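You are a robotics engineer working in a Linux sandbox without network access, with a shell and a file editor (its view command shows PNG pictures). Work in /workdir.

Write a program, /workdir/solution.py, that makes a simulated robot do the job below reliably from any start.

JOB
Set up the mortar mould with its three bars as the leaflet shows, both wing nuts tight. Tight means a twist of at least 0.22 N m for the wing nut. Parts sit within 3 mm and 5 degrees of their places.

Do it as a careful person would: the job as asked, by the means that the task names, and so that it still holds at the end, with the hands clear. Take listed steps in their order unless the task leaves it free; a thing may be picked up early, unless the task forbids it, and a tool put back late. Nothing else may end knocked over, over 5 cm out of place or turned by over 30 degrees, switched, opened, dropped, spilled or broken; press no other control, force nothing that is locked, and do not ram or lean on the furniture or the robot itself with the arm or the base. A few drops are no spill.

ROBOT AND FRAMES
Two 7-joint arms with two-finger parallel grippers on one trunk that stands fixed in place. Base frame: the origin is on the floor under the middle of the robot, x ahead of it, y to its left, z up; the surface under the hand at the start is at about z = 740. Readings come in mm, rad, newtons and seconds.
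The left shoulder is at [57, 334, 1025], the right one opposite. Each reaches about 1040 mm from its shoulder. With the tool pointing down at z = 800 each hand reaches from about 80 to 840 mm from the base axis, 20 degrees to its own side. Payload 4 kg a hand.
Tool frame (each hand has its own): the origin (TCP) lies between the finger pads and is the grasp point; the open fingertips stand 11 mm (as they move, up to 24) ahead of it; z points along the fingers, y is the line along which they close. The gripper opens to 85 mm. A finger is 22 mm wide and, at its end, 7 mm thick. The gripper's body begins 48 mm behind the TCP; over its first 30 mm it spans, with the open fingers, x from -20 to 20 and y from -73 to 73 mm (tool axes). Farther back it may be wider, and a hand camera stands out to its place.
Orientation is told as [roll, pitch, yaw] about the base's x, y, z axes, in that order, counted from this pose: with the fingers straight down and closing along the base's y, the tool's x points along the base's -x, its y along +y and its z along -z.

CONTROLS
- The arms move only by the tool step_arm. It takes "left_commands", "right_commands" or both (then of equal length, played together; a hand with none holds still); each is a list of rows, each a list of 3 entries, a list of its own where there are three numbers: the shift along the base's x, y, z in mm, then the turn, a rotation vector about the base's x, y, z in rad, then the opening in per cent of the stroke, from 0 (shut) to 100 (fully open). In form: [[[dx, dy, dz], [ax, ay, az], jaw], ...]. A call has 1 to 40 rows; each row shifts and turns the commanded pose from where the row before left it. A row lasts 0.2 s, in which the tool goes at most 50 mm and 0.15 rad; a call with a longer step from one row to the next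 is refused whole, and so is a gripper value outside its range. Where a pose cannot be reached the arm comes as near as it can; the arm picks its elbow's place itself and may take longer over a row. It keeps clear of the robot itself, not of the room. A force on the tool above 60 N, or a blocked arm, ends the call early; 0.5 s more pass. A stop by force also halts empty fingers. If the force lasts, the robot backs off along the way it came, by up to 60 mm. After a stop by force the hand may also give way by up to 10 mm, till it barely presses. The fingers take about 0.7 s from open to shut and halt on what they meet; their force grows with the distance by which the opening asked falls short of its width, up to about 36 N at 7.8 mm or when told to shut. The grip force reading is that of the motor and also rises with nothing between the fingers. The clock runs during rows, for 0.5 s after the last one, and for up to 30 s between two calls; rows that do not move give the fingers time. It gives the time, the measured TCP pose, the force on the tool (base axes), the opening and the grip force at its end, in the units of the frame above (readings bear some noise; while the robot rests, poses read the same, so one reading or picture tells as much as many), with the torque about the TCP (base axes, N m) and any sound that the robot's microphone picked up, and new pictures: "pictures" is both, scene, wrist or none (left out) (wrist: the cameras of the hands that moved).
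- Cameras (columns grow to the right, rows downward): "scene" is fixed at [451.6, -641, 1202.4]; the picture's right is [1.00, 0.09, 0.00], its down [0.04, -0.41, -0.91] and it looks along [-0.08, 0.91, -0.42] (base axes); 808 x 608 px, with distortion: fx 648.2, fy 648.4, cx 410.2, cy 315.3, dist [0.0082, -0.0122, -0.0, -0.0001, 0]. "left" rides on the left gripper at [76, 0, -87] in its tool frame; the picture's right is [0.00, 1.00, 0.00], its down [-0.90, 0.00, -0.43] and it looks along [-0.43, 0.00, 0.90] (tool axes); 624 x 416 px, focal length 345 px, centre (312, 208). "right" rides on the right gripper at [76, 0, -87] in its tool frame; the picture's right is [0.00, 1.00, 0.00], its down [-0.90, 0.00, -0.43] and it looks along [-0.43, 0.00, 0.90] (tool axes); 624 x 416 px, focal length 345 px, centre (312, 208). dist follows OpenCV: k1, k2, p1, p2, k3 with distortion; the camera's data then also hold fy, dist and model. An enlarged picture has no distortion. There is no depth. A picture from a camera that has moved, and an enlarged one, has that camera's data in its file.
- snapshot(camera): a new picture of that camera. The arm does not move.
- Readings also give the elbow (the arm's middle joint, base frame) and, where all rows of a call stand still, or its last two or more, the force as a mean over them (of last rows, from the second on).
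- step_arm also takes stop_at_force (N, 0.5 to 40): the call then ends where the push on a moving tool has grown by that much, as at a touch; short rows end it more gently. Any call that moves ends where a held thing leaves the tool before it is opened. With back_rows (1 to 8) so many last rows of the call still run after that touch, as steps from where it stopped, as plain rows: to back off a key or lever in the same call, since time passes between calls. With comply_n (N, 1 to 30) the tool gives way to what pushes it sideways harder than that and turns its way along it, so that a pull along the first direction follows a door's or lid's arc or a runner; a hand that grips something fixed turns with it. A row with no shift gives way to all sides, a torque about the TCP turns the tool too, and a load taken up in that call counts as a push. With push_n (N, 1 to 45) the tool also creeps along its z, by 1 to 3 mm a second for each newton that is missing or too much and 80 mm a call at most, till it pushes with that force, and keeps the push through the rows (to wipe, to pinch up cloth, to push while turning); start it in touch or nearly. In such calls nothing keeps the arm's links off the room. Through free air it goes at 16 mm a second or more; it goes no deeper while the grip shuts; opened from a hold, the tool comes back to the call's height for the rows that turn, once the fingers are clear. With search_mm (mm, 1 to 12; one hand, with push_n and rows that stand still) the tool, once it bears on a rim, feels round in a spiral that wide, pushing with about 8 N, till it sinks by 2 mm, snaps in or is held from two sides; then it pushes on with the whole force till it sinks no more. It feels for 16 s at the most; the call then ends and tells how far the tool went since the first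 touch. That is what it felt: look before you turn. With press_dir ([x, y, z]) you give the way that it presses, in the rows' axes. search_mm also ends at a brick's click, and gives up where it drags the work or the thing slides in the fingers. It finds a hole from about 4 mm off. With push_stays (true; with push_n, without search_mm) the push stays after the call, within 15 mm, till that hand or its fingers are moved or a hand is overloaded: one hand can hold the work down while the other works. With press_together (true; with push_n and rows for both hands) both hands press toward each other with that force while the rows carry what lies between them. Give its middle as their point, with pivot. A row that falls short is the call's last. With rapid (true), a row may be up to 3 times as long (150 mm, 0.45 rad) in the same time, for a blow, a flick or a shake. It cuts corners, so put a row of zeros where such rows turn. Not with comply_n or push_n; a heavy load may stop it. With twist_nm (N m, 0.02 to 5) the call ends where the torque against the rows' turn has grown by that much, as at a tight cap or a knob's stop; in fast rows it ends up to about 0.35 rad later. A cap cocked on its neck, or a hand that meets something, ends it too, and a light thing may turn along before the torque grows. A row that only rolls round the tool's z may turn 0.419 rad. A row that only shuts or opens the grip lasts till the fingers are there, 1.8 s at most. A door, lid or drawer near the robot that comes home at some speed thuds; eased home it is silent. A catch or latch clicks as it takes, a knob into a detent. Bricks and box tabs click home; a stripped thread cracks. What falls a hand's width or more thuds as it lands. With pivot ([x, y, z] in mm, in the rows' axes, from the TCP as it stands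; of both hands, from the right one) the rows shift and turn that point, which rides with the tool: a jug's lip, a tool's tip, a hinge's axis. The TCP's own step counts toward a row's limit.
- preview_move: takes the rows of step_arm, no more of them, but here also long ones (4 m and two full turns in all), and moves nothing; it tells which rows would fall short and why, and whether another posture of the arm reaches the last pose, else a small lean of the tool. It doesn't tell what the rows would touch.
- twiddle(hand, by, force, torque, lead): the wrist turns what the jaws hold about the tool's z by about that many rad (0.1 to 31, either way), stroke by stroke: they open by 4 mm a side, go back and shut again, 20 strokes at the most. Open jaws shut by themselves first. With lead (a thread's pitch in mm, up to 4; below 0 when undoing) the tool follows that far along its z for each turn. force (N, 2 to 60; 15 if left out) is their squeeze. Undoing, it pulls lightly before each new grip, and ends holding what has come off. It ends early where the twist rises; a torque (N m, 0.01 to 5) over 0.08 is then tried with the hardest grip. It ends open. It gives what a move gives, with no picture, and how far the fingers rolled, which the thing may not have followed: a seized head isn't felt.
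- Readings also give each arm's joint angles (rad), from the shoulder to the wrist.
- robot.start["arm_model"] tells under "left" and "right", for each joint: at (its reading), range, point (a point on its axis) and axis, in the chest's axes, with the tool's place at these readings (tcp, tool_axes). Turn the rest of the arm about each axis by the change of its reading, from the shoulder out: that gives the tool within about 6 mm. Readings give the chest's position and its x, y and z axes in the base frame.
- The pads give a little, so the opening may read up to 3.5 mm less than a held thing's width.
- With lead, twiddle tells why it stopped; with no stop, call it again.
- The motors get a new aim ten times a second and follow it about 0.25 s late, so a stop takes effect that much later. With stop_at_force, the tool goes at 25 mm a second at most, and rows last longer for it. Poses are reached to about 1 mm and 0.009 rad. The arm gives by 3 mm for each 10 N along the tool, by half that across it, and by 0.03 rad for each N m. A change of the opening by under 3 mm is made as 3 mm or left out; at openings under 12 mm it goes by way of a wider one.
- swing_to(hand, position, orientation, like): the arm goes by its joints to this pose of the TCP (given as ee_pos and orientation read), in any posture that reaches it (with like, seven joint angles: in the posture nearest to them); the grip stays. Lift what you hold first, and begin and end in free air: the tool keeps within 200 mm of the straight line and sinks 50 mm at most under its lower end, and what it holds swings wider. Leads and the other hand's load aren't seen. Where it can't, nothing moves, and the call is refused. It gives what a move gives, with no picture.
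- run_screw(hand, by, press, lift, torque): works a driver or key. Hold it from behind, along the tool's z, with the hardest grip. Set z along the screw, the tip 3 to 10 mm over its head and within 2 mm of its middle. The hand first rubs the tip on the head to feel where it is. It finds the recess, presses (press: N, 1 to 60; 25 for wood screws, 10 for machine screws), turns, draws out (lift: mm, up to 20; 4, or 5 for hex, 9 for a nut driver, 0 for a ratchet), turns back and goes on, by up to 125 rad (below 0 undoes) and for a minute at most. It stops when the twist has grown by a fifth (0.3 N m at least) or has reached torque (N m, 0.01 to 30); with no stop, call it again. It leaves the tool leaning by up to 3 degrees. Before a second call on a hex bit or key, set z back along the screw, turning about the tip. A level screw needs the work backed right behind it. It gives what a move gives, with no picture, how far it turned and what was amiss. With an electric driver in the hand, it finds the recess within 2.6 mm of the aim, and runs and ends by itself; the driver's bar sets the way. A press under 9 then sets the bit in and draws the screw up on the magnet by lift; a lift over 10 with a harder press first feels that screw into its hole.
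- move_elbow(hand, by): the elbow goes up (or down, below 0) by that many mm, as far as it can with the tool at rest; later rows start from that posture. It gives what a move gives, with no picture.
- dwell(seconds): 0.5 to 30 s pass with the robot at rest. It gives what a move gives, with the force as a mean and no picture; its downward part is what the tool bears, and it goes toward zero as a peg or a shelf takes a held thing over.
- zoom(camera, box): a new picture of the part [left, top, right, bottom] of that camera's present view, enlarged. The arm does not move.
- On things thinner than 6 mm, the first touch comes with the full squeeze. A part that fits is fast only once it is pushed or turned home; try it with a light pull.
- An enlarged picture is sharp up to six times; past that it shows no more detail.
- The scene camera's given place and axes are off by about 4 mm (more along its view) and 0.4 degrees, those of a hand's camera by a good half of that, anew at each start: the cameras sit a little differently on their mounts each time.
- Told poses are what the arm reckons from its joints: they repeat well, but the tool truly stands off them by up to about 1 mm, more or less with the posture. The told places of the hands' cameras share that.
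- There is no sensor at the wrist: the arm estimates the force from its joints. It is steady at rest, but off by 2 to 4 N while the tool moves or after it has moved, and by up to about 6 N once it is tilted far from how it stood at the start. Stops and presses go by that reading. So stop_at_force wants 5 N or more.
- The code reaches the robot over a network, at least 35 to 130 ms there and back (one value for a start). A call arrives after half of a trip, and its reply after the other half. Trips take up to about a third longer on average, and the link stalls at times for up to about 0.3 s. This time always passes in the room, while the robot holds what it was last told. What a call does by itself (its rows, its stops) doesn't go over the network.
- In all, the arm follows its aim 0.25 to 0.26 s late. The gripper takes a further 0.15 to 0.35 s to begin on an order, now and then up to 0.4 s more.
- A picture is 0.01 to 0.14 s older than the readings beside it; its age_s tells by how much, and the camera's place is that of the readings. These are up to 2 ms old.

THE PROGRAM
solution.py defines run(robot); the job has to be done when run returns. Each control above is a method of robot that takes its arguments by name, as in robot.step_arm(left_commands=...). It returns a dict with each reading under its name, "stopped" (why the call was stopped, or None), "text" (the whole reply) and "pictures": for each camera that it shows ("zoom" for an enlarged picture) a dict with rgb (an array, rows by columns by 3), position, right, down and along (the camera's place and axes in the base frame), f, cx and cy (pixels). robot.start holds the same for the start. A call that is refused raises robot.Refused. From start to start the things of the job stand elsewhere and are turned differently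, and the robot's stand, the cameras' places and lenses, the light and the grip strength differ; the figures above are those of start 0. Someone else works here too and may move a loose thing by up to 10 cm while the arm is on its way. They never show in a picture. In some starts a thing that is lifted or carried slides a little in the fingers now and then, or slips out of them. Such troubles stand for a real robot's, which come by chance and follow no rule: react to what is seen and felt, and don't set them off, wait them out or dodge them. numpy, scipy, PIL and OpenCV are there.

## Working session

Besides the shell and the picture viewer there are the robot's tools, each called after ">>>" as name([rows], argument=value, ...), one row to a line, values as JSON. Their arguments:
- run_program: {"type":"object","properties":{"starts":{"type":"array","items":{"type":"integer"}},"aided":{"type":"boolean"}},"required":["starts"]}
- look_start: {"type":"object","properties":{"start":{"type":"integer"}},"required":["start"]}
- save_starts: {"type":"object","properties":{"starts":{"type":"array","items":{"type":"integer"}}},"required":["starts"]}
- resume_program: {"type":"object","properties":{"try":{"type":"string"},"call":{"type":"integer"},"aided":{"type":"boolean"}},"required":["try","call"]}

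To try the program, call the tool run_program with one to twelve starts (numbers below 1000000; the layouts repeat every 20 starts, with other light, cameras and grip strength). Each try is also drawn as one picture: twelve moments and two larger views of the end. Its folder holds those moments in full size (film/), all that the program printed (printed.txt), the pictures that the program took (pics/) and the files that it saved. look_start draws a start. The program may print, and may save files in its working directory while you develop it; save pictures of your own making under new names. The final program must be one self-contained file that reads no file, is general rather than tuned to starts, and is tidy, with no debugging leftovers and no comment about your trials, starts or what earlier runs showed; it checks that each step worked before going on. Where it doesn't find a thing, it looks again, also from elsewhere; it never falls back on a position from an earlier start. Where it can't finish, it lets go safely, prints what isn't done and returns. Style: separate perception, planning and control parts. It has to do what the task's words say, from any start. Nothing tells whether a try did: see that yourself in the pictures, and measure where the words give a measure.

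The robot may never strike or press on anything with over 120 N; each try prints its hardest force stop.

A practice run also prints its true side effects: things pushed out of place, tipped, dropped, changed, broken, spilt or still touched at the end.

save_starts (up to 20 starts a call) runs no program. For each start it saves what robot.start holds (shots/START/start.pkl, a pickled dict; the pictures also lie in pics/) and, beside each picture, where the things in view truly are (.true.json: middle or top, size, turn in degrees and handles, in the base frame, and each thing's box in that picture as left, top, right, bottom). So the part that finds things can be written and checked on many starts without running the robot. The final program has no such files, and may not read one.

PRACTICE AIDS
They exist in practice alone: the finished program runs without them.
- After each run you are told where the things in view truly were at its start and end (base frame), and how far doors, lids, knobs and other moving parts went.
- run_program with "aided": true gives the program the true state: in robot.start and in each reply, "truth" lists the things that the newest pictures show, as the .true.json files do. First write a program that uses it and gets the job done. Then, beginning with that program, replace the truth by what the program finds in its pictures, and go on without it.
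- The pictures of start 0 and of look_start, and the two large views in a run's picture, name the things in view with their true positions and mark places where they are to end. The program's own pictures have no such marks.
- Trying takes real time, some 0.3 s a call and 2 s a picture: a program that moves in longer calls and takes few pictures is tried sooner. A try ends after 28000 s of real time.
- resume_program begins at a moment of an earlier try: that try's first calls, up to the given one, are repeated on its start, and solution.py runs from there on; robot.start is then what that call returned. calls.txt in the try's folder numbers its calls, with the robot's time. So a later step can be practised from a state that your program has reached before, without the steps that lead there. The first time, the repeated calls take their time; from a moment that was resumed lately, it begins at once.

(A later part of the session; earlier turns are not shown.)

```bash
cd /workdir && cat src/50_planning.py src/60_arm.py
```

```text
# ======================================================================================
# Planning: reach, clearance, routes and grips
# ======================================================================================

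DOWN = pose(axes=np.diag([-1.0, 1.0, -1.0]))


def raised(frame, height):
    return shift(z=height) @ frame


class Reach:
    """Where an arm's wrist can go, with the elbow up and leaning a little outward."""

    UPPER_ARM, FOREARM, HAND = 420.8, 314.4, 309.5
    LEAN = 10 * DEG

    def __init__(self, start, side):
        self.model = start["arm_model"][side]
        self.chest = pose(start["chest position"], np.array(start["chest axes"]).T)
        self.shoulder = apply(self.chest, np.mean(self.model["point"][1:2], axis=0))
        self.sign = 1 if side == "left" else -1
        self.leftmost = abs(self.shoulder[1])

    def wrist(self, tool):
        """The wrist's distance from the shoulder, its bend and the axis that it bends about."""
        way = tool[:3, 3] - self.HAND * tool[:3, 2] - self.shoulder
        span, ahead = np.linalg.norm(way), unit(way)
        up = unit(Z - ahead * ahead[2])
        outward = np.cos(self.LEAN) * up + self.sign * np.sin(self.LEAN) * np.cross(up, ahead)
        cosine = np.clip((self.UPPER_ARM ** 2 + span ** 2 - self.FOREARM ** 2)
                         / (2 * self.UPPER_ARM * span), -1, 1)
        elbow = self.UPPER_ARM * (cosine * ahead + np.sqrt(1 - cosine ** 2) * outward)
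        forearm = unit(way - elbow)
        return span, np.arccos(forearm @ tool[:3, 2]), unit(np.cross(forearm, tool[:3, 2]))

    def roll(self, tool):
        """The last joint's angle about the tool's z; it cannot pass through half a turn."""
        hinge = self.wrist(tool)[2]
        return np.arctan2(-hinge @ tool[:3, 0], -hinge @ tool[:3, 1])

    def sag(self, tool, elbow):
        """How much higher the elbow could stand with the tool where it is."""
        ahead = unit(tool[:3, 3] - self.HAND * tool[:3, 2] - self.shoulder)
        spoke = elbow - self.shoulder - ahead * ((elbow - self.shoulder) @ ahead)
        return np.linalg.norm(spoke) * np.linalg.norm(ahead[:2]) - spoke[2]

    def strain(self, tool):
        """0 for an easy pose, 1 at the edge of what the arm can do."""
        span, bend, _ = self.wrist(tool)
        return max(0.0, (span - 640) / 85, (320 - span) / 65, (bend - 1.7) / 0.3,
                   (0.7 - bend) / 0.45, (abs(self.roll(tool)) - 2.5) / 0.75)

    def path(self, start, goal, joint):
        """Poses on the way, turning the way round that the last joint allows."""
        first = self.roll(start)
        first = self.sign * joint + wrap(first - self.sign * joint)
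        last = self.roll(goal)
        tilt = np.cross(start[:3, 2], goal[:3, 2])
        tilt = unit(tilt) * np.arctan2(np.linalg.norm(tilt), start[:3, 2] @ goal[:3, 2])
        count = 2 + int(distance(start, goal) / 60 + (abs(last - first) + np.linalg.norm(tilt)) / 0.3)
        poses = []
        for part in np.arange(1, count + 1) / count:
            tool = turn(part * tilt) @ start
            tool[:3, 3] = start[:3, 3] + part * (goal[:3, 3] - start[:3, 3])
            poses.append(tool @ turn((first + part * (last - first) - self.roll(tool)) * Z))
        return poses

    def eased(self, tool):
        """The pose, moved sideways as far as it takes to bring it well within reach."""
        tool = shift(y=min(0.0, self.leftmost - tool[1, 3])) @ tool
        way = tool[:3, 3] - self.HAND * tool[:3, 2] - self.shoulder
        span = np.clip(np.linalg.norm(way), 300.0, 712.0)
        outward = np.sqrt(max(span ** 2 - way[2] ** 2, 0.0)) - np.linalg.norm(way[:2])
        return pose(outward * unit(way * (1, 1, 0))) @ tool


@lru_cache(maxsize=None)
def hand_solids(opening):
    """The hand's bodies, each with the berth that it is to be given."""
    return ([(solid, 0.0) for solid in finger_solids(opening)]
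            + [(solid, 5.0) for solid in WRIST_SOLIDS])


class Room:
    """The free room above the table and short of its left end, between the given things."""

    def __init__(self, things, table=-np.inf, left_end=np.inf, spots=None):
        self.table, self.left_end, self.spots = table, left_end, spots
        self.points = np.vstack([thing.skin() for thing in things] + [(0, 0, 0)])
        self.big = [solid for thing in things for solid in thing.solids()
                    if np.ptp(solid.corners, axis=0)[:2].min() > 40]

    def clearance(self, tool, opening, load=()):
        """How far the hand, with its load (solids in the tool frame), is from touching anything."""
        bodies = hand_solids(round(opening)) + [(solid, 0.0) for solid in load]
        points = apply(inverse(tool), self.points[np.abs(self.points - tool[:3, 3]).max(axis=1) < 260])
        corners = apply(tool, np.vstack([solid.corners for solid, _ in bodies]))
        berths = np.concatenate([[berth] * len(solid.corners) for solid, berth in bodies])
        least = min(60.0, (corners[:, 2] - self.table - berths).min(), self.left_end - corners[:, 1].max(),
                    *((big.gap(corners) - berths).min() for big in self.big))
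        for solid, berth in bodies:
            low, high = solid.corners.min(axis=0) - 30, solid.corners.max(axis=0) + 30
            near = points[np.all((points > low) & (points < high), axis=1)]
            least = min(least, solid.gap(near).min(initial=60.0) - berth)
        return least

    def resting_places(self, shape, rest, near):
        """Poses in which a shape can be left on one of the handiest of the bare spots."""
        spots = self.spots
        gaps = np.array([np.linalg.norm((self.points - spot)[:, :2], axis=1).min() for spot in spots])
        cost = (np.linalg.norm(spots - near, axis=1) / 300 + np.maximum(110 - gaps, 0) / 20
                + np.linalg.norm((spots[:, :2] - (450, 50)) / (150, 400), axis=1) ** 2)
        frames = [level(*spot, yaw * DEG) @ rest for spot in spots[np.argsort(cost)[:20:4]]
                  for yaw in range(0, 360, 30)]
        return [frame for frame in frames
                if min(solid.gap(self.points).min() for solid in shape.solids_at(frame)) > 20]


def in_steps(poses, step=25.0):
    """The poses with others between them."""
    result = []
    for start, goal in zip(poses, poses[1:]):
        count = 1 + int(max(distance(start, goal), 140 * angle_between(start, goal)) / step)
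        for part in np.arange(1, count + 1) / count:
            result.append(pose(place_of(start) + part * (place_of(goal) - place_of(start)),
                               (turn(part * turn_between(start, goal)) @ start)[:3, :3]))
    return result


def route(reach, start, goal, joint, room, opening, load=()):
    """Up, across and down, as low as leaves everything a good berth. None if there is no such way."""
    top = max(start[2, 3], goal[2, 3])
    for rise in (0, 15, 30, 50, 75, 100, 130, 170, 220, 280):
        first, last = (reach.eased(raised(end, top + rise - end[2, 3])) for end in (start, goal))
        across = [first] + [reach.eased(tool) for tool in reach.path(first, last, joint)]
        if all(room.clearance(tool, opening, load) > 12 for tool in in_steps(across)):
            return [raised(start, min(20.0, first[2, 3] - start[2, 3])), *across,
                    raised(goal, min(20.0, last[2, 3] - goal[2, 3])), goal]
    return None


@dataclass
class Grip:
    """hold is the tool's pose in the thing's frame; the jaws come at the opening."""
    hold: np.ndarray
    width: float
    opening: float
    cost: float

    @property
    def release(self):
        return self.width + 8.0


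def pinch(centre, yaw, tilt, width, floor):
    """The tool round the centre, closing across the yaw, leaning by the tilt about the line that
    it closes along, and as deep as brings the pads' lowest corner to the height floor."""
    tool = level(*centre, yaw) @ DOWN @ turn(tilt * Y)
    corner = centre[2] + fingertip(width) * tool[2, 2] - 11.0 * abs(tool[2, 0])
    return tool @ shift(z=(floor - corner) / tool[2, 2])


def top_grips(width, height, floor, yaws, offsets=(0,), tilts=(0, 10, 20, 30), spare=16.0):
    return [Grip(pinch((side * offset, 0, height), yaw * DEG, lean * tilt * DEG, width, floor),
                 width, width + spare, offset / 40 + tilt / 25)
            for yaw in yaws for offset in offsets for side in ((-1, 1) if offset else (1,))
            for tilt in tilts for lean in ((-1, 1) if tilt else (1,))]


GRIPS = {
    WALL: top_grips(12.0, 28, 15, (0, 180), (0, 20, 40)),
    DIVIDER: top_grips(8.0, 34, 27, (90, 270), tilts=(0, 10, 20)),
    FRAME: top_grips(56.0, 10, 4, (0, 180), (0, 20, 40)),
    GUIDE: top_grips(18.0, 8, 3, (0, 180), (0, 20, 40)),
    NUT: top_grips(2 * BOSS_RADIUS, 8, 3, (0, 180), tilts=(0,), spare=14.0),
    **dict.fromkeys(BARS, top_grips(17.0, 68, 61, range(0, 360, 30), tilts=(0, 15, 30))),
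}

# Where else a part can be pinched: a point between the pads, the way they close and its width there.
PINCHES = {
    WALL: [((x, 0, 20), *across) for x in (0, -30, 30) for across in ((Y, 12.0), (Z, 40.0))],
    DIVIDER: [((0, 0, 26), Y, 46.7), ((0, 0, 32), X, 7.7)]
    + [((0, 6 * side, 20), Z, 39.8) for side in (-1, 1)] + [((0, 16 * side, 20), X, 7.7) for side in (-1, 1)],
    FRAME: [((x, 0, 8), Y, 56.0) for x in (0, -40, 40)]
    + [((0, 24.5 * side, 8), *across) for side in (-1, 1) for across in ((Y, 7.0), (Z, 16.0))],
    GUIDE: [((x, 0, 6), *across) for x in (0, -30, 30, -65, 65) for across in ((Y, 18.0), (Z, 12.0))],
    NUT: [((0, 0, 19.5), X, 39.6), ((0, 0, 6), Y, 2 * BOSS_RADIUS), ((0, 0, 9), Z, 18.0)],
    **dict.fromkeys(BARS, [((0, 0, 67), turn(angle * DEG * Z)[:3, 0], 17.0) for angle in range(0, 180, 30)]),
}
LEANS = (0, -15, 15, -30, 30, -40, 40, -45, 45, -50, 50, -58, 58)

# The ways to leave a part on the table; a regrip in each of them leads on to the one before.
RESTS = {
    WALL: [pose(), on_end(WALL)],
    DIVIDER: [pose(), LYING_DIVIDER],
    FRAME: [pose(), on_end(FRAME)],
    GUIDE: [pose(), on_end(GUIDE)],
    NUT: [pose(), LYING_NUT],
    **dict.fromkeys(BARS, [LYING_BAR]),
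}


def free_grips(thing, spare=12.0):
    """Grips on a thing however it lies, with the pads' low corner round the pinch's point and as
    deep as stays above the thing's underside."""
    grips, skin, own = [], thing.skin(), Room([thing])
    for (contact, axis, width), side in itertools.product(PINCHES[thing.shape], (-1, 1)):
        point, closing = apply(thing.frame, contact), side * thing.frame[:3, :3] @ axis
        if abs(closing[2]) > 0.7:
            continue
        ahead = unit(closing * closing[2] - Z)
        floor = skin[np.linalg.norm((skin - point)[:, :2], axis=1) < width / 2 + 14, 2].min() + 1.4
        tips = np.vstack([solid.corners for opening in (width, width + spare) for solid in finger_solids(opening)])
        for lean in LEANS:
            tool = pose(point, np.column_stack([np.cross(closing, ahead), closing, ahead])) @ turn(lean * DEG * Y)
            tool = tool @ shift(x=np.sign(tool[2, 0]) * min(6.0, abs(lean) / 5), z=-fingertip(width))
            depth = min(8.0, (floor - apply(tool, tips)[:, 2].min()) / tool[2, 2])
            tool = tool @ shift(z=depth)
            if depth > -2.0 and own.clearance(tool, width + spare) > 1.0:
                cost = 0.5 + np.linalg.norm(contact[:2]) / 30 + max(0.0, 3.0 - depth) / 6
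                grips.append(Grip(inverse(thing.frame) @ tool, width, width + spare, cost))
    return grips


@dataclass
class Transfer:
    """Which hand takes which thing, seen as lying in the frame, with which grip, and to which of
    the poses that it may end in."""
    thing: Thing
    frame: np.ndarray
    side: str
    grip: Grip
    goal: int
    cost: float


def plan_transfer(reaches, thing, goals, room, entry, building):
    """The easiest way to take the thing up and to set it down from entry above one of the goals."""
    def strain(side, tool, height):
        most = max(reaches[side].strain(raised(tool, up)) for up in (0, height))
        return 2 * most ** 2 if most < 1 else np.inf

    def cramp(tool, grip, wide):
        """What it costs that the hand has little room; without end if it has none."""
        least = min(room.clearance(raised(tool, up), opening)
                    for up, opening in ((0, grip.width), (0, wide), (20, wide)))
        return max(0.0, 2.4 - least) if least > 0.8 else np.inf

    takes, shape = [], thing.shape
    for frame in likenesses(shape, thing.frame) if goals else ():
        free = free_grips(Thing(shape, frame)) if shape in BARS or not building else []
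        for grip in GRIPS[shape] + free:
            tool = frame @ grip.hold
            leans = 1 + np.array([tool[2, 2], (goals[0] @ grip.hold)[2, 2]])
            if leans.max() < 0.52:
                cost = grip.cost + 3 * leans @ leans + cramp(tool, grip, grip.opening)
                takes += [Transfer(thing, frame, side, grip, 0, cost + strain(side, tool, thing.lift()))
                          for side in reaches]
    best, least = None, np.inf
    for take in sorted(takes, key=lambda take: take.cost):
        for index, goal in enumerate(goals):
            if take.cost >= least:
                return best
            cost = take.cost + strain(take.side, goal @ take.grip.hold, entry)
            if cost < least:
                cost += cramp(goal @ take.grip.hold, take.grip, take.grip.release)
            if cost < least:
                best, least = replace(take, goal=index, cost=cost), cost
    return best


def plan_drag(reaches, thing, room):
    """Which hand can press on the thing with shut fingers, from where, and the shift that draws
    it farthest into the open. None if there is no such way."""
    def gap(move):
        return min(solid.gap(room.points - move).min() for solid in thing.solids())

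    def free(side, tool, move):
        return all(reaches[side].strain(tool) < 0.9 and room.clearance(tool, 0) > 1.5
                   for tool in (raised(tool, 20), tool, pose(move / 2) @ tool, pose(move) @ tool))

    moves = [length * turn(angle * DEG * Z)[:3, 0] for length in (40, 80) for angle in range(0, 360, 20)]
    moves = [move for move in moves if min(gap(part * move) for part in (0.1, 0.3, 0.6, 1)) > min(gap(0), 1) - 1
             and np.linalg.norm(room.spots - thing.middle() - move, axis=1).min() < 120]
    skin = thing.skin()
    for move in sorted(moves, key=lambda move: np.linalg.norm(move) / 20 - min(gap(move), 50))[:8]:
        for lean, (contact, _, _) in itertools.product((0, -20, 20), PINCHES[thing.shape][:4]):
            point = apply(thing.frame, contact)
            near = np.linalg.norm((skin - point)[:, :2], axis=1)
            top = skin[near < near.min() + 10, 2].max()
            for yaw, side in itertools.product(range(0, 360, 30), reaches):
                tool = pinch(point, yaw * DEG, lean * DEG, 0, top)
                if free(side, tool, move):
                    return side, tool, move
    return None


CLEAR_OF_WINGS = 48.0


def plan_strokes(reach, room, tool):
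    """The tool, turned about its z to where it has most ease and room for half a turn onward."""
    def trouble(start):
        least = min(room.clearance(raised(start, 4) @ turn(angle * Z), CLEAR_OF_WINGS)
                    for angle in np.linspace(0, np.pi, 7))
        off = abs(reach.roll(start) + np.pi / 2)
        return off + max(0.0, 6.0 - least) + 100 * (off > 1.1)
    return min((tool @ turn(angle * DEG * Z) for angle in range(0, 360, 10)), key=trouble)


@dataclass
class Step:
    """One part to build in. Its seats, in the base's frame, are all equally right; the marks are
    the parts that show where they are. It meets the mould at entry above its seat, and may be let
    go once it is depth further in."""
    title: str
    shape: Shape
    seats: list
    marks: tuple
    entry: float
    depth: float


def seats_at(x, z, ways=2):
    return [level(x, 0, z, way * 2 * np.pi / ways) for way in range(ways)]


STEPS = (
    [Step("a wall on its pins", WALL, [level(0, y, PLATE_TOP, yaw)], (BASE,), 12, 12)
     for y, yaw in ((PIN_Y, np.pi), (-PIN_Y, 0))]
    + [Step("a divider in its grooves", DIVIDER, seats_at(x, PLATE_TOP), (WALL,), 40, 18) for x in GROOVES]
    + [Step("the hopper frame", FRAME, seats_at(0, WALL_TOP), (BASE, WALL), 44, 44),
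       Step("the bar guide", GUIDE, seats_at(0, FRAME_TOP), (BASE, FRAME), 28, 28)]
    + [Step("a wing nut on its stud", NUT, seats_at(x, GUIDE_TOP, 12), (BASE, FRAME, GUIDE), 16, 7)
       for x in (-STUD_X, STUD_X)]
    + [Step(f"the {shape.name} in its hole", shape, seats_at(x, GUIDE_TOP - COLLAR_LOW, 12), (GUIDE,), 58, 40)
       for shape, x in zip((BLACK_BAR, YELLOW_BAR, BLACK_BAR), BAR_HOLES)])

# ======================================================================================
# Control: one arm with its gripper and camera
# ======================================================================================

ROW_SHIFT, ROW_TURN, ROLL_TURN, MOST_ROWS = 40.0, 0.14, 0.4, 40
USUAL_POSTURE = [0.0, 0.4, 0.0, 1.5, 0.0, 1.3, 0.0]


class Setback(Exception):
    """A step did not work out; it may be tried again."""


class Arm:
    def __init__(self, robot, side):
        self.robot, self.side = robot, side
        self.reach = Reach(robot.start, side)
        self.read(robot.start)
        self.aim, self.jaw = self.tool, 100.0
        self.load = self.grip = self.hold = self.origin = None
        picture = robot.start["pictures"][side]
        axes = np.column_stack([picture[key] for key in ("right", "down", "along")])
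        told = pose(picture["position"], Rotation.from_matrix(axes).as_matrix())
        self.camera = Camera(inverse(self.tool) @ told)

    def read(self, reply):
        value = lambda name: reply[f"{self.side}_{name}"]
        axes = Rotation.from_euler("xyz", value("orientation")).as_matrix()
        self.tool = pose(value("ee_pos"), axes) @ DOWN
        self.joints, self.elbow = np.array(value("joint angles")), np.array(value("elbow"))
        self.force, self.moment = np.array(value("ft_force")), np.array(value("moment"))
        self.opening, self.squeeze = value("opening"), value("finger_force")
        self.stopped, self.text = reply["stopped"], reply["text"]

    def call(self, control, **arguments):
        try:
            self.read(getattr(self.robot, control)(**arguments))
        except self.robot.Refused as refusal:
            raise Setback(f"the {self.side} arm refused: {refusal}") from None

    def swing(self, goal):
        """Goes by the joints, and ends with the elbow up."""
        angles = Rotation.from_matrix((goal @ inverse(DOWN))[:3, :3]).as_euler("xyz")
        self.call("swing_to", hand=self.side, position=place_of(goal).tolist(), orientation=angles.tolist(),
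                  like=USUAL_POSTURE)
        self.aim = self.tool

    def keep_elbow_up(self):
        """The elbow drifts outward as the arm works, and would come near what stands beside it."""
        sag = self.reach.sag(self.tool, self.elbow)
        if sag > 20:
            self.call("move_elbow", hand=self.side, by=float(sag - 3))

    def rows(self, poses, pace=ROW_SHIFT, swing=ROW_TURN):
        rows, last = [], self.aim
        for goal in poses:
            move, spin = goal[:3, 3] - last[:3, 3], turn_between(last, goal)
            count = max(1, int(np.ceil(max(np.linalg.norm(move) / pace,
                                           np.linalg.norm(spin) / swing) - 1e-6)))
            rows += [[(move / count).tolist(), (spin / count).tolist(), self.jaw]] * count
            last = goal
        return rows

    def play(self, rows, **options):
        """Runs the rows. Tells whether they ran to their end, and not to a touch or twist asked for."""
        for first in range(0, len(rows), MOST_ROWS):
            part = rows[first:first + MOST_ROWS]
            self.call("step_arm", **{f"{self.side}_commands": part}, **options)
            short, dropped = "out of reach" in self.text, self.load and not self.holding()
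            if self.stopped or short or dropped:
                self.aim = self.tool
                if dropped or short or not {"stop_at_force", "twist_nm", "search_mm"} & set(options):
                    reason = f"the {self.load.name} slipped out" if dropped else self.stopped or "out of reach"
                    raise Setback(f"the {self.side} arm stopped: {reason}")
                return False
            for move, spin, _ in part:
                self.aim = pose(self.aim[:3, 3] + move, (turn(spin) @ self.aim)[:3, :3])
        return True

    def holding(self):
        return abs(self.opening - self.grip.width + 1.0) < 4.0 and "left the tool" not in (self.stopped or "")

    def move(self, *poses, pace=ROW_SHIFT, swing=ROW_TURN, **options):
        """Goes through the poses and waits at the last one until the arm has settled."""
        return self.play(self.rows([*poses, poses[-1], poses[-1]], pace, swing), **options)

    def trim(self, goal):
        """Moves until the measured pose is as near to the goal as the arm's steps allow."""
        for _ in range(3):
            if (np.abs(goal[:3, 3] - self.tool[:3, 3]).max() < 0.6
                    and np.abs(turn_between(self.tool, goal)).max() < 0.006):
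                break
            self.aim = self.tool
            self.move(goal, pace=10)

    def rest(self, rows=2, **options):
        return self.play([[[0, 0, 0], [0, 0, 0], self.jaw]] * rows, **options)

    def feel_in(self, radius):
        """Feels for the hole round the spot where the load bears, and lowers it in."""
        self.rest(3, push_n=8, search_mm=radius, press_dir=[0, 0, -1])
        self.aim = self.tool

    def set_jaws(self, opening):
        self.jaw = float(np.clip(100 * opening / FULL_OPENING, 0, 100))

    def work_jaws(self, opening):
        self.set_jaws(opening)
        self.rest(3)

    def roll(self, angle, pace=ROLL_TURN, **options):
        """Turns about the tool's z, clockwise as seen from behind."""
        count = int(np.ceil(abs(angle) / pace))
        return self.play([[[0, 0, 0], (self.aim[:3, 2] * angle / count).tolist(), self.jaw]] * count, **options)

    def view(self, picture):
        return View(picture, self.tool, self.camera, self.opening)

    def look(self):
        return self.view(self.robot.snapshot(camera=self.side)["pictures"][self.side])
```

```bash
cd /workdir && cat src/70_job.py src/90_main.py dev/load.py dev/ed.py
```

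```text
# ======================================================================================
# Control: the job
# ======================================================================================

STATIONS = {
    "left": [(400, 100, 90), (400, 310, 90), (400, 520, 90), (570, 560, 270), (570, 350, 270),
             (570, 140, 270)],
    "right": [(400, -330, 90), (400, -110, 90), (570, -70, 270), (570, -280, 270)],
}
ROUNDS = [(0, 0, 0), (70, -90, 90), (0, -50, -90)]
SURVEY_HEIGHT = 1040.0
PARKED = {side: level(420, y, SURVEY_HEIGHT, np.pi) @ DOWN for side, y in (("left", 520), ("right", -460))}
TRIES = 5
RUN_DOWN, TIGHT = 9.2 * np.pi, 0.38
PROBES = [(0, 0), (0, 0), (1, 0), (-1, 0), (0, 1), (0, -1)]


class Job:
    def __init__(self, robot):
        self.arms = {side: Arm(robot, side) for side in ("left", "right")}
        self.reaches = {side: arm.reach for side, arm in self.arms.items()}
        self.bench = Bench()
        self.measurer = None

    # ---- moving about

    def room(self, *without):
        bench = self.bench
        things = [thing for thing in bench.things + bench.lost if thing.frame is not None and thing not in without]
        return Room(things, bench.table, bench.left_edge + 40, bench.spots)

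    def travel(self, arm, goal):
        """Takes the hand to the goal, with the other one out of its way."""
        for other in self.arms.values():
            parked = other.reach.eased(PARKED[other.side])
            if other is not arm and distance(other.aim, parked) > 50:
                self.go(other, parked)
        self.go(arm, goal)

    def go(self, arm, goal):
        load = arm.load.shape.solids_at(inverse(arm.hold)) if arm.load else ()
        opening = max(arm.opening, arm.jaw * FULL_OPENING / 100)
        poses = route(arm.reach, arm.aim, goal, arm.joints[6], self.room(arm.load), opening, load)
        if poses is None:
            raise Setback(f"the {arm.side} arm has no free way")
        arm.move(*poses)
        arm.keep_elbow_up()

    def hover(self, arm, tool, height):
        """Takes the open hand to the lowest free pose that is at least height above the given one."""
        room = self.room()
        for up in range(height, 400, 15):
            goal = arm.reach.eased(raised(tool, up))
            if room.clearance(goal, FULL_OPENING) > 14:
                arm.set_jaws(FULL_OPENING)
                return self.travel(arm, goal)
        raise Setback(f"the {arm.side} hand has no room")

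    # ---- finding things

    def survey(self, dx=0, dy=0, dyaw=0):
        """Pictures of the whole table from above."""
        views = []
        for side, stations in STATIONS.items():
            arm = self.arms[side]
            arm.set_jaws(FULL_OPENING)
            own = []
            for x, y, yaw in stations:
                self.travel(arm, arm.reach.eased(level(x + dx, y + dy, SURVEY_HEIGHT, (yaw + dyaw) * DEG) @ DOWN))
                own.append(arm.look())
                if not len(self.bench.spots):
                    arm.camera.wood = wood_colour(own)
                    self.bench.note_edge(own[-1])
                    for reach in self.reaches.values():
                        reach.leftmost = self.bench.left_edge - 110
            if not len(self.bench.spots):
                mount_from_pads(own)
            views += own
        return views

    def look_round(self, place):
        """Pictures of the table round a place, from three sides."""
        tools = [level(*place[:2], self.bench.table, yaw * DEG) @ DOWN for yaw in range(0, 360, 30)]
        arm = min(self.arms.values(), key=lambda arm: np.linalg.norm(place - arm.reach.shoulder))
        views = []
        for roll in (-2.0, 0.0, 2.0):
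            self.hover(arm, min(tools, key=lambda tool: abs(arm.reach.roll(raised(tool, 190)) - roll)), 190)
            views.append(arm.look())
        return views

    def find(self, shapes):
        """Looks for what is lost, first where it was, until no thing of these shapes is missing."""
        bench = self.bench
        for thing in list(bench.lost):
            if thing in bench.lost and thing.frame is not None:
                place = thing.middle()
                bench.revise(self.look_round(place), (place[:2] - 160, place[:2] + 160))
        for offsets in ROUNDS:
            if not any(thing.shape in shapes for thing in bench.lost):
                return
            views = self.survey(*offsets)
            if not len(bench.spots):
                bench.map_table(views)
            bench.revise(views, WORK_AREA)
        for thing in bench.lost:
            if thing.shape in shapes:
                raise Setback(f"the {thing.name} is not to be seen")

    def measure_mould(self, view, marks, spread=NEARBY):
        if not self.bench.follow_mould(marks, view, spread):
            raise Setback("the mould is not where it was")

    def measure_hold(self, arm, view):
        if not self.bench.follow_load(arm.load, arm.tool @ inverse(arm.hold), view):
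            raise Setback(f"the {arm.load.name} is not seen between the fingers")
        arm.hold = inverse(arm.load.frame) @ arm.tool

    # ---- taking up and setting down

    def plan(self, things, goals, entry, building):
        plans = [plan_transfer(self.reaches, thing, goals, self.room(thing), entry, building) for thing in things]
        return min(filter(None, plans), key=lambda plan: plan.cost, default=None)

    def pick(self, plan):
        arm, thing, grip = self.arms[plan.side], plan.thing, plan.grip
        thing.frame = plan.frame
        self.hover(arm, thing.frame @ grip.hold, 70)
        for height in (30, 0):
            before = thing.frame
            if not self.bench.follow(thing, arm.look()) or angle_between(before, thing.frame) > 1:
                raise Setback(f"the {thing.name} is not where it was")
            arm.set_jaws(grip.opening)
            if not arm.move(raised(thing.frame @ grip.hold, height), pace=5, stop_at_force=10):
                self.bench.forget(thing)
                raise Setback(f"the hand met something on its way down to the {thing.name}")
        arm.work_jaws(0)
        arm.grip = grip
        if not arm.holding():
            self.bench.forget(thing)
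            raise Setback(f"the fingers missed the {thing.name}")
        lift = thing.lift()
        off_centre = (inverse(arm.tool) @ thing.frame @ grip.hold)[1, 3]
        arm.load, arm.origin = thing, Thing(thing.shape, thing.frame, thing.holder, thing.seat)
        arm.hold = inverse(thing.frame) @ arm.tool @ shift(y=off_centre)
        thing.holder = thing.seat = None
        arm.move(raised(arm.aim, lift), pace=8)

    def let_go(self, arm):
        """Opens the fingers and draws them up and away."""
        arm.load = None
        arm.work_jaws(arm.grip.release)
        arm.move(raised(arm.aim, 30), pace=15)
        arm.set_jaws(FULL_OPENING)
        arm.move(arm.reach.eased(raised(arm.aim, 40)))

    def set_down(self, arm, goal):
        """Leaves the load as goal (a Thing) says."""
        entry = goal.lift()
        self.travel(arm, raised(goal.frame, entry + 5) @ arm.hold)
        for height in (entry - 8, 0):
            self.bench.follow_load(arm.load, arm.tool @ inverse(arm.hold), arm.look())
            arm.hold = inverse(arm.load.frame) @ arm.tool
            if not arm.move(raised(goal.frame, height) @ arm.hold, pace=2, stop_at_force=7):
                break
        if goal.holder and (arm.tool - goal.frame @ arm.hold)[2, 3] > 5:
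            arm.feel_in(4)
        self.bench.put(arm.load, goal.frame, goal.holder, goal.seat)
        self.let_go(arm)

    def drag(self, thing):
        """Draws a thing that cannot be gripped into the open, by pressing on it with shut fingers."""
        plan = plan_drag(self.reaches, thing, self.room(thing))
        if plan is None:
            self.bench.forget(thing)
            raise Setback(f"the {thing.name} cannot be gripped where it lies")
        side, tool, move = plan
        arm = self.arms[side]
        self.hover(arm, tool, 50)
        self.bench.forget(thing)
        arm.work_jaws(0)
        arm.move(raised(tool, 10), pace=5, stop_at_force=10)
        arm.move(raised(arm.aim, -14), pace=2, stop_at_force=6)
        arm.move(pose(move) @ arm.aim, pace=5, push_n=10, press_dir=[0, 0, -1])
        thing.frame, arm.aim = pose(move) @ thing.frame, arm.tool
        arm.move(raised(arm.aim, 30))

    def next_move(self, things, ladder):
        """A transfer of one of the things to a place on the ladder's last rung from which the rungs
        before it can be reached in turn. A rung is its places and the height of entry over them."""
        places, entry = ladder[-1]
        while plan := self.plan(things, places, entry, len(ladder) == 1):
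            if len(ladder) == 1 or self.next_move([Thing(plan.thing.shape, places[plan.goal])], ladder[:-1]):
                return plan
            places.pop(plan.goal)
        return None

    def rearrange(self, things, seats):
        """Moves one of the things so that it is a step nearer to the seats (the ladder's first rung)."""
        shape, ladder = things[0].shape, [seats]
        for rest in RESTS[shape]:
            places = self.room().resting_places(shape, rest, things[0].middle())
            ladder.append((places, 20))
            if plan := self.next_move(things, ladder):
                self.pick(plan)
                return self.set_down(self.arms[plan.side], Thing(shape, places[plan.goal]))
        self.drag(things[0])

    def free_hands(self):
        """Puts back what is still held, draws the hands up and parks them."""
        for arm in self.arms.values():
            if arm.load and arm.holding():
                self.set_down(arm, arm.origin)
            if arm.load:
                arm.load.frame = arm.tool @ inverse(arm.hold)
                self.bench.forget(arm.load)
            if arm.jaw < 100:
                self.let_go(arm)
            if arm.aim[2, 3] < SURVEY_HEIGHT - 40:
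                with suppress(Setback):
                    arm.move(arm.reach.eased(raised(arm.aim, SURVEY_HEIGHT - arm.aim[2, 3])))
        for side in ("right", "left"):
            arm = self.arms[side]
            with suppress(Setback):
                arm.swing(arm.reach.eased(PARKED[side]))

    # ---- building in

    def fetch(self, step):
        """Picks up a part for the step so that it can be built in; gives the arm and the seat."""
        bench = self.bench
        for _ in range(5):
            self.find((BASE, step.shape))
            parts = bench.loose(step.shape)
            goals = [raised(bench.base.frame @ seat, step.entry - step.depth) for seat in step.seats]
            if plan := self.plan(parts, goals, step.depth + 20, True):
                arm = self.arms[plan.side]
                if self.measurer is not arm:
                    self.hover(arm, goals[plan.goal] @ plan.grip.hold, 70)
                    self.measure_mould(arm.look(), KIT)
                    self.measurer = arm
                self.pick(plan)
                return arm, step.seats[plan.goal]
            self.rearrange(parts, (goals, step.depth + 20))
        raise Setback(f"no hand can bring the {step.shape.name} to its place")

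    def insert(self, arm, step, seat):
        """Lowers the load into the seat, as far as the fingers have room to go along."""
        def above(height, probe=(0, 0)):
            return raised(self.bench.base.frame @ shift(*probe) @ seat, height) @ arm.hold

        def height():
            return arm.tool[2, 3] - above(0)[2, 3]

        arm.load.holder, arm.load.seat = self.bench.base, seat
        self.travel(arm, above(step.entry + 18))
        room, low = self.room(arm.load), step.entry - step.depth
        while low > 0 and room.clearance(above(low - 1), arm.grip.release) > 2.5:
            low -= 1
        for probe in PROBES:
            for _ in range(2):
                view = arm.look()
                self.measure_hold(arm, view)
                self.measure_mould(view, step.marks, NEARBY / 2)
                arm.trim(above(step.entry + 3, probe))
            arm.aim = above(step.entry + 3, probe)
            arm.move(above(low or -2, probe), pace=2, stop_at_force=8)
            if height() > step.entry - 4:
                arm.feel_in(2)
            if step.entry - 4 > height() > step.entry - step.depth + 3:
                arm.move(raised(arm.aim, low - height()), pace=2, stop_at_force=20)
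            if height() < step.entry - step.depth + 3:
                return
            arm.move(above(step.entry + 4, probe), pace=5)
        raise Setback(f"the {step.shape.name} does not go in")

    def inspect(self, part, marks):
        """How far the part stands above its seat."""
        arm = self.measurer
        if distance(arm.aim, part.frame) > 200:
            self.hover(arm, max((part.frame @ grip.hold for grip in GRIPS[part.shape] if not grip.cost),
                                key=lambda tool: -abs(arm.reach.roll(tool))), 70)
        view = arm.look()
        self.measure_mould(view, marks)
        height = self.bench.above_seat(part, view)
        if height is None:
            raise Setback(f"the {part.name} is not in its place")
        return height

    def build_in(self, step):
        bench = self.bench
        self.find((BASE, step.shape))
        part, placed = bench.seated(step.shape, step.seats[0]), False
        if part is None:
            arm, seat = self.fetch(step)
            part, placed = arm.load, True
            self.insert(arm, step, seat)
            bench.put(part, bench.base.frame @ seat, bench.base, seat)
            self.let_go(arm)
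        height = self.inspect(part, step.marks)
        if height > (step.entry - step.depth + 3 if part.shape is NUT else 6):
            bench.put(part, part.frame)
            raise Setback(f"the {part.name} stands {height:.0f} mm above its seat")
        if part.shape is NUT and placed:
            self.screw(self.measurer, part, RUN_DOWN, np.pi)

    def screw(self, arm, nut, angle, piece):
        """Turns a nut on by its boss, a piece at a time, until it is tight or the angle is done.

        The twist is what the hand feels at the end of a piece, less what it feels once it is open.
        """
        arm.grip = GRIPS[NUT][0]
        aligned = raised(self.bench.base.frame @ nut.seat, 1) @ arm.grip.hold
        start = plan_strokes(arm.reach, self.room(nut), aligned)
        stroke, turned, twist = (yaw_of(start) - yaw_of(aligned)) % np.pi, 0.0, 0.0
        self.hover(arm, start @ turn(stroke * Z), 40)
        arm.set_jaws(CLEAR_OF_WINGS)
        if not arm.move(start @ turn(stroke * Z), pace=5, stop_at_force=10):
            raise Setback("the hand met something on its way down to the wing nut")
        while turned < angle and twist < TIGHT:
            if stroke > np.pi - 0.2:
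                arm.roll(-np.pi)
                arm.keep_elbow_up()
                stroke -= np.pi
                arm.trim(start @ turn(stroke * Z))
            arm.work_jaws(0)
            if not arm.holding():
                raise Setback("the fingers missed the wing nut")
            before, push = yaw_of(arm.aim), {"push_n": 5} if piece > 1 and turned < np.pi else {}
            if not arm.roll(min(piece, np.pi - stroke), piece / 16, twist_nm=TIGHT - 0.03, **push):
                arm.roll(0.05)
            step = wrap(before - yaw_of(arm.aim) - 1) + 1
            twist = arm.moment[2]
            arm.work_jaws(CLEAR_OF_WINGS)
            twist -= arm.moment[2]
            stroke, turned = stroke + step, turned + step
            TWIST(arm, turned, twist)
        self.let_go(arm)
        return twist

    def tighten(self):
        """Both nuts are nearly down by now; one tightened alone would lever the far end up."""
        self.find((BASE, NUT))
        nuts = sorted(self.bench.mould((NUT,)), key=lambda nut: distance(nut.frame, self.measurer.aim))
        for nut in nuts + nuts[:1]:
            self.inspect(nut, (BASE, FRAME, GUIDE))
            if self.screw(self.measurer, nut, 2 * RUN_DOWN, np.pi / 4) < TIGHT:
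                raise Setback("a wing nut does not come tight")
        for nut in nuts:
            if self.inspect(nut, (BASE, FRAME, GUIDE)) > 3:
                raise Setback("a wing nut is stuck above the guide")

    # ---- the whole job

    def tasks(self):
        tasks = [(step.title, partial(self.build_in, step)) for step in STEPS]
        tasks.insert(-len(BAR_HOLES), ("both wing nuts tight", self.tighten))
        return tasks

    def carry_out(self, title, task):
        for attempt in range(TRIES):
            try:
                if attempt or not self.bench.things:
                    self.free_hands()
                task()
                return True
            except Setback as setback:
                print(f"Setback with {title}: {setback}.")
        return False

    def withdraw(self):
        for _ in range(3):
            try:
                return self.free_hands()
            except Setback as setback:
                print(f"Setback with clearing the hands: {setback}.")


def run(robot):
    job = Job(robot)
    tasks = job.tasks()
    while tasks and job.carry_out(*tasks[0]):
        tasks.pop(0)
    job.withdraw()
    print("Not done: " + "; ".join(title for title, _ in tasks) if tasks else "The mould is set up.")
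import glob as _g, pickle, sys, os, json, time
for _f in sorted(_g.glob('/workdir/src/[0-8]*.py')):exec(compile(open(_f).read(),_f,'exec'))
sys.path.insert(0,'/workdir/dev');from mont import mont
np.set_printoptions(precision=2,suppress=True,linewidth=170)
def draw(v,trs=(),s=1,solids=()):
    im=cv2.resize(v.rgb.astype(np.uint8)[:,:,::-1],None,fx=s,fy=s,interpolation=cv2.INTER_CUBIC)
    for so in solids:
        c=so.corners; loc=apply(inverse(v.frame),c)
        if (loc[:,2]<3).any():continue
        h=cv2.convexHull(np.round((v.pixels(c)+.5)*s).astype(np.int32));cv2.polylines(im,[h],True,(255,255,0),1)
    for t in trs:
        for p,q,w in zip(t.pixels,t.targets,t.weights):
            c=(0,255,0) if w>0 and np.linalg.norm(p-q)<1 else (0,0,255)
            cv2.circle(im,tuple(np.round(((p+.5)*s-.5)*16).astype(int)),int(11*max(1,s*.7)),c,-1,cv2.LINE_AA,4)
    return im
def P(T):
    return '[%.1f %.1f %.1f | %s]'%(*T[:3,3],' '.join('%.1f'%a for a in Rotation.from_matrix(T[:3,:3]).as_euler('xyz')/DEG))
def pack(v):return dict(rgb=v.rgb.astype(np.uint8),f=v.focal,cx=v.centre[0]+.5,cy=v.centre[1]+.5,tool=v.tool,lens=inverse(v.tool)@v.frame,opening=v.opening,wood=v.camera.wood)
def unpack(d,cam=None):return View(d,d['tool'],cam or Camera(d['lens'],d.get('wood')),d['opening'])
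def truth(s):
    th={}
    for c in('scene','left','right'):
        for t in json.load(open(f'/workdir/shots/{s%20}/pics/000_{c}.true.json'))['things']:
            th[(t['name'],tuple(t['centre']))]=t
    return list(th.values())

def load_survey(path):
    D=pickle.load(open(path,'rb'));V={}
    for side in D:
        cam=Camera(D[side][0]['lens']);V[side]=[unpack(d,cam) for d in D[side]];cam.wood=wood_colour(V[side])
    return V
def six(T):return np.r_[T[:3,3],Rotation.from_matrix(T[:3,:3]).as_rotvec()*1000]
SHAPES={s.name:s for s in(BASE,WALL,FRAME,GUIDE,NUT,DIVIDER,BLACK_BAR,YELLOW_BAR,RACK,HOLDER,LEAFLET)}
def dump_bench(b):
    T=b.things+b.lost
    return dict(table=b.table,spots=b.spots,edge=b.left_edge,n=len(b.things),things=[(t.name,t.frame,T.index(t.holder) if t.holder else None,t.seat) for t in T])
def load_bench(d):
    b=Bench();b.table,b.spots,b.left_edge=d['table'],d['spots'],d.get('edge',600);T=[Thing(SHAPES[n],f,None,s) for n,f,h,s in d['things']]
    for t,x in zip(T,d['things']):t.holder=None if x[2] is None else T[x[2]]
    b.things,b.lost=T[:d['n']],T[d['n']:];b.base=[t for t in T if t.shape is BASE][0];return b
def load_dbg(path):
    d=pickle.load(open(path,'rb'));v=d['view']
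    if v['rgb'] is None:v['rgb']=cv2.imdecode(v['png'],1)
    d['view']=unpack(v);d['others']=[Solid(c,p.astype(float)) for c,p in d['others']];return d
def plan_map(b,path='/tmp/a.png',extra=(),s=1.0,area=((150,-450),(1000,750))):
    (x0,y0),(x1,y1)=area;im=np.full((int((x1-x0)*s),int((y1-y0)*s),3),255,np.uint8)
    px=lambda p:np.round(np.column_stack([(y1-p[:,1])*s,(x1-p[:,0])*s])).astype(np.int32)
    for p in px(b.spots):cv2.circle(im,tuple(p),1,(0,160,0),-1)
    for t in b.things:
        for so in t.solids():cv2.polylines(im,[cv2.convexHull(px(so.corners))],True,(0,0,0),1)
    for so in extra:cv2.polylines(im,[cv2.convexHull(px(so.corners))],True,(0,0,255),1)
    if path:cv2.imwrite(path,im)
    return im
def offline_job(ck):
    d=pickle.load(open(ck,'rb'))
    class R:start=d['start']
    j=Job(R);j.bench=load_bench(d['bench'])
    for r in j.reaches.values():r.leftmost=j.bench.left_edge-110
    return j
def sub(p,*pairs):
    p='/workdir/'+p;s=open(p).read()
    for a,b in pairs:
        assert s.count(a)==1,(p,a,s.count(a))
        s=s.replace(a,b)
    open(p,'w').write(s)
def cut(p,a,b,new):
    p='/workdir/'+p;s=open(p).read();i=s.index(a);j=s.index(b,i) if b else len(s);open(p,'w').write(s[:i]+new+s[j:])
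B='src/40_bench.py';Pn='src/50_planning.py';A='src/60_arm.py';J='src/70_job.py';M='src/25_models.py';V='src/30_vision.py';S='src/35_search.py';H='dev/harness.py'
```

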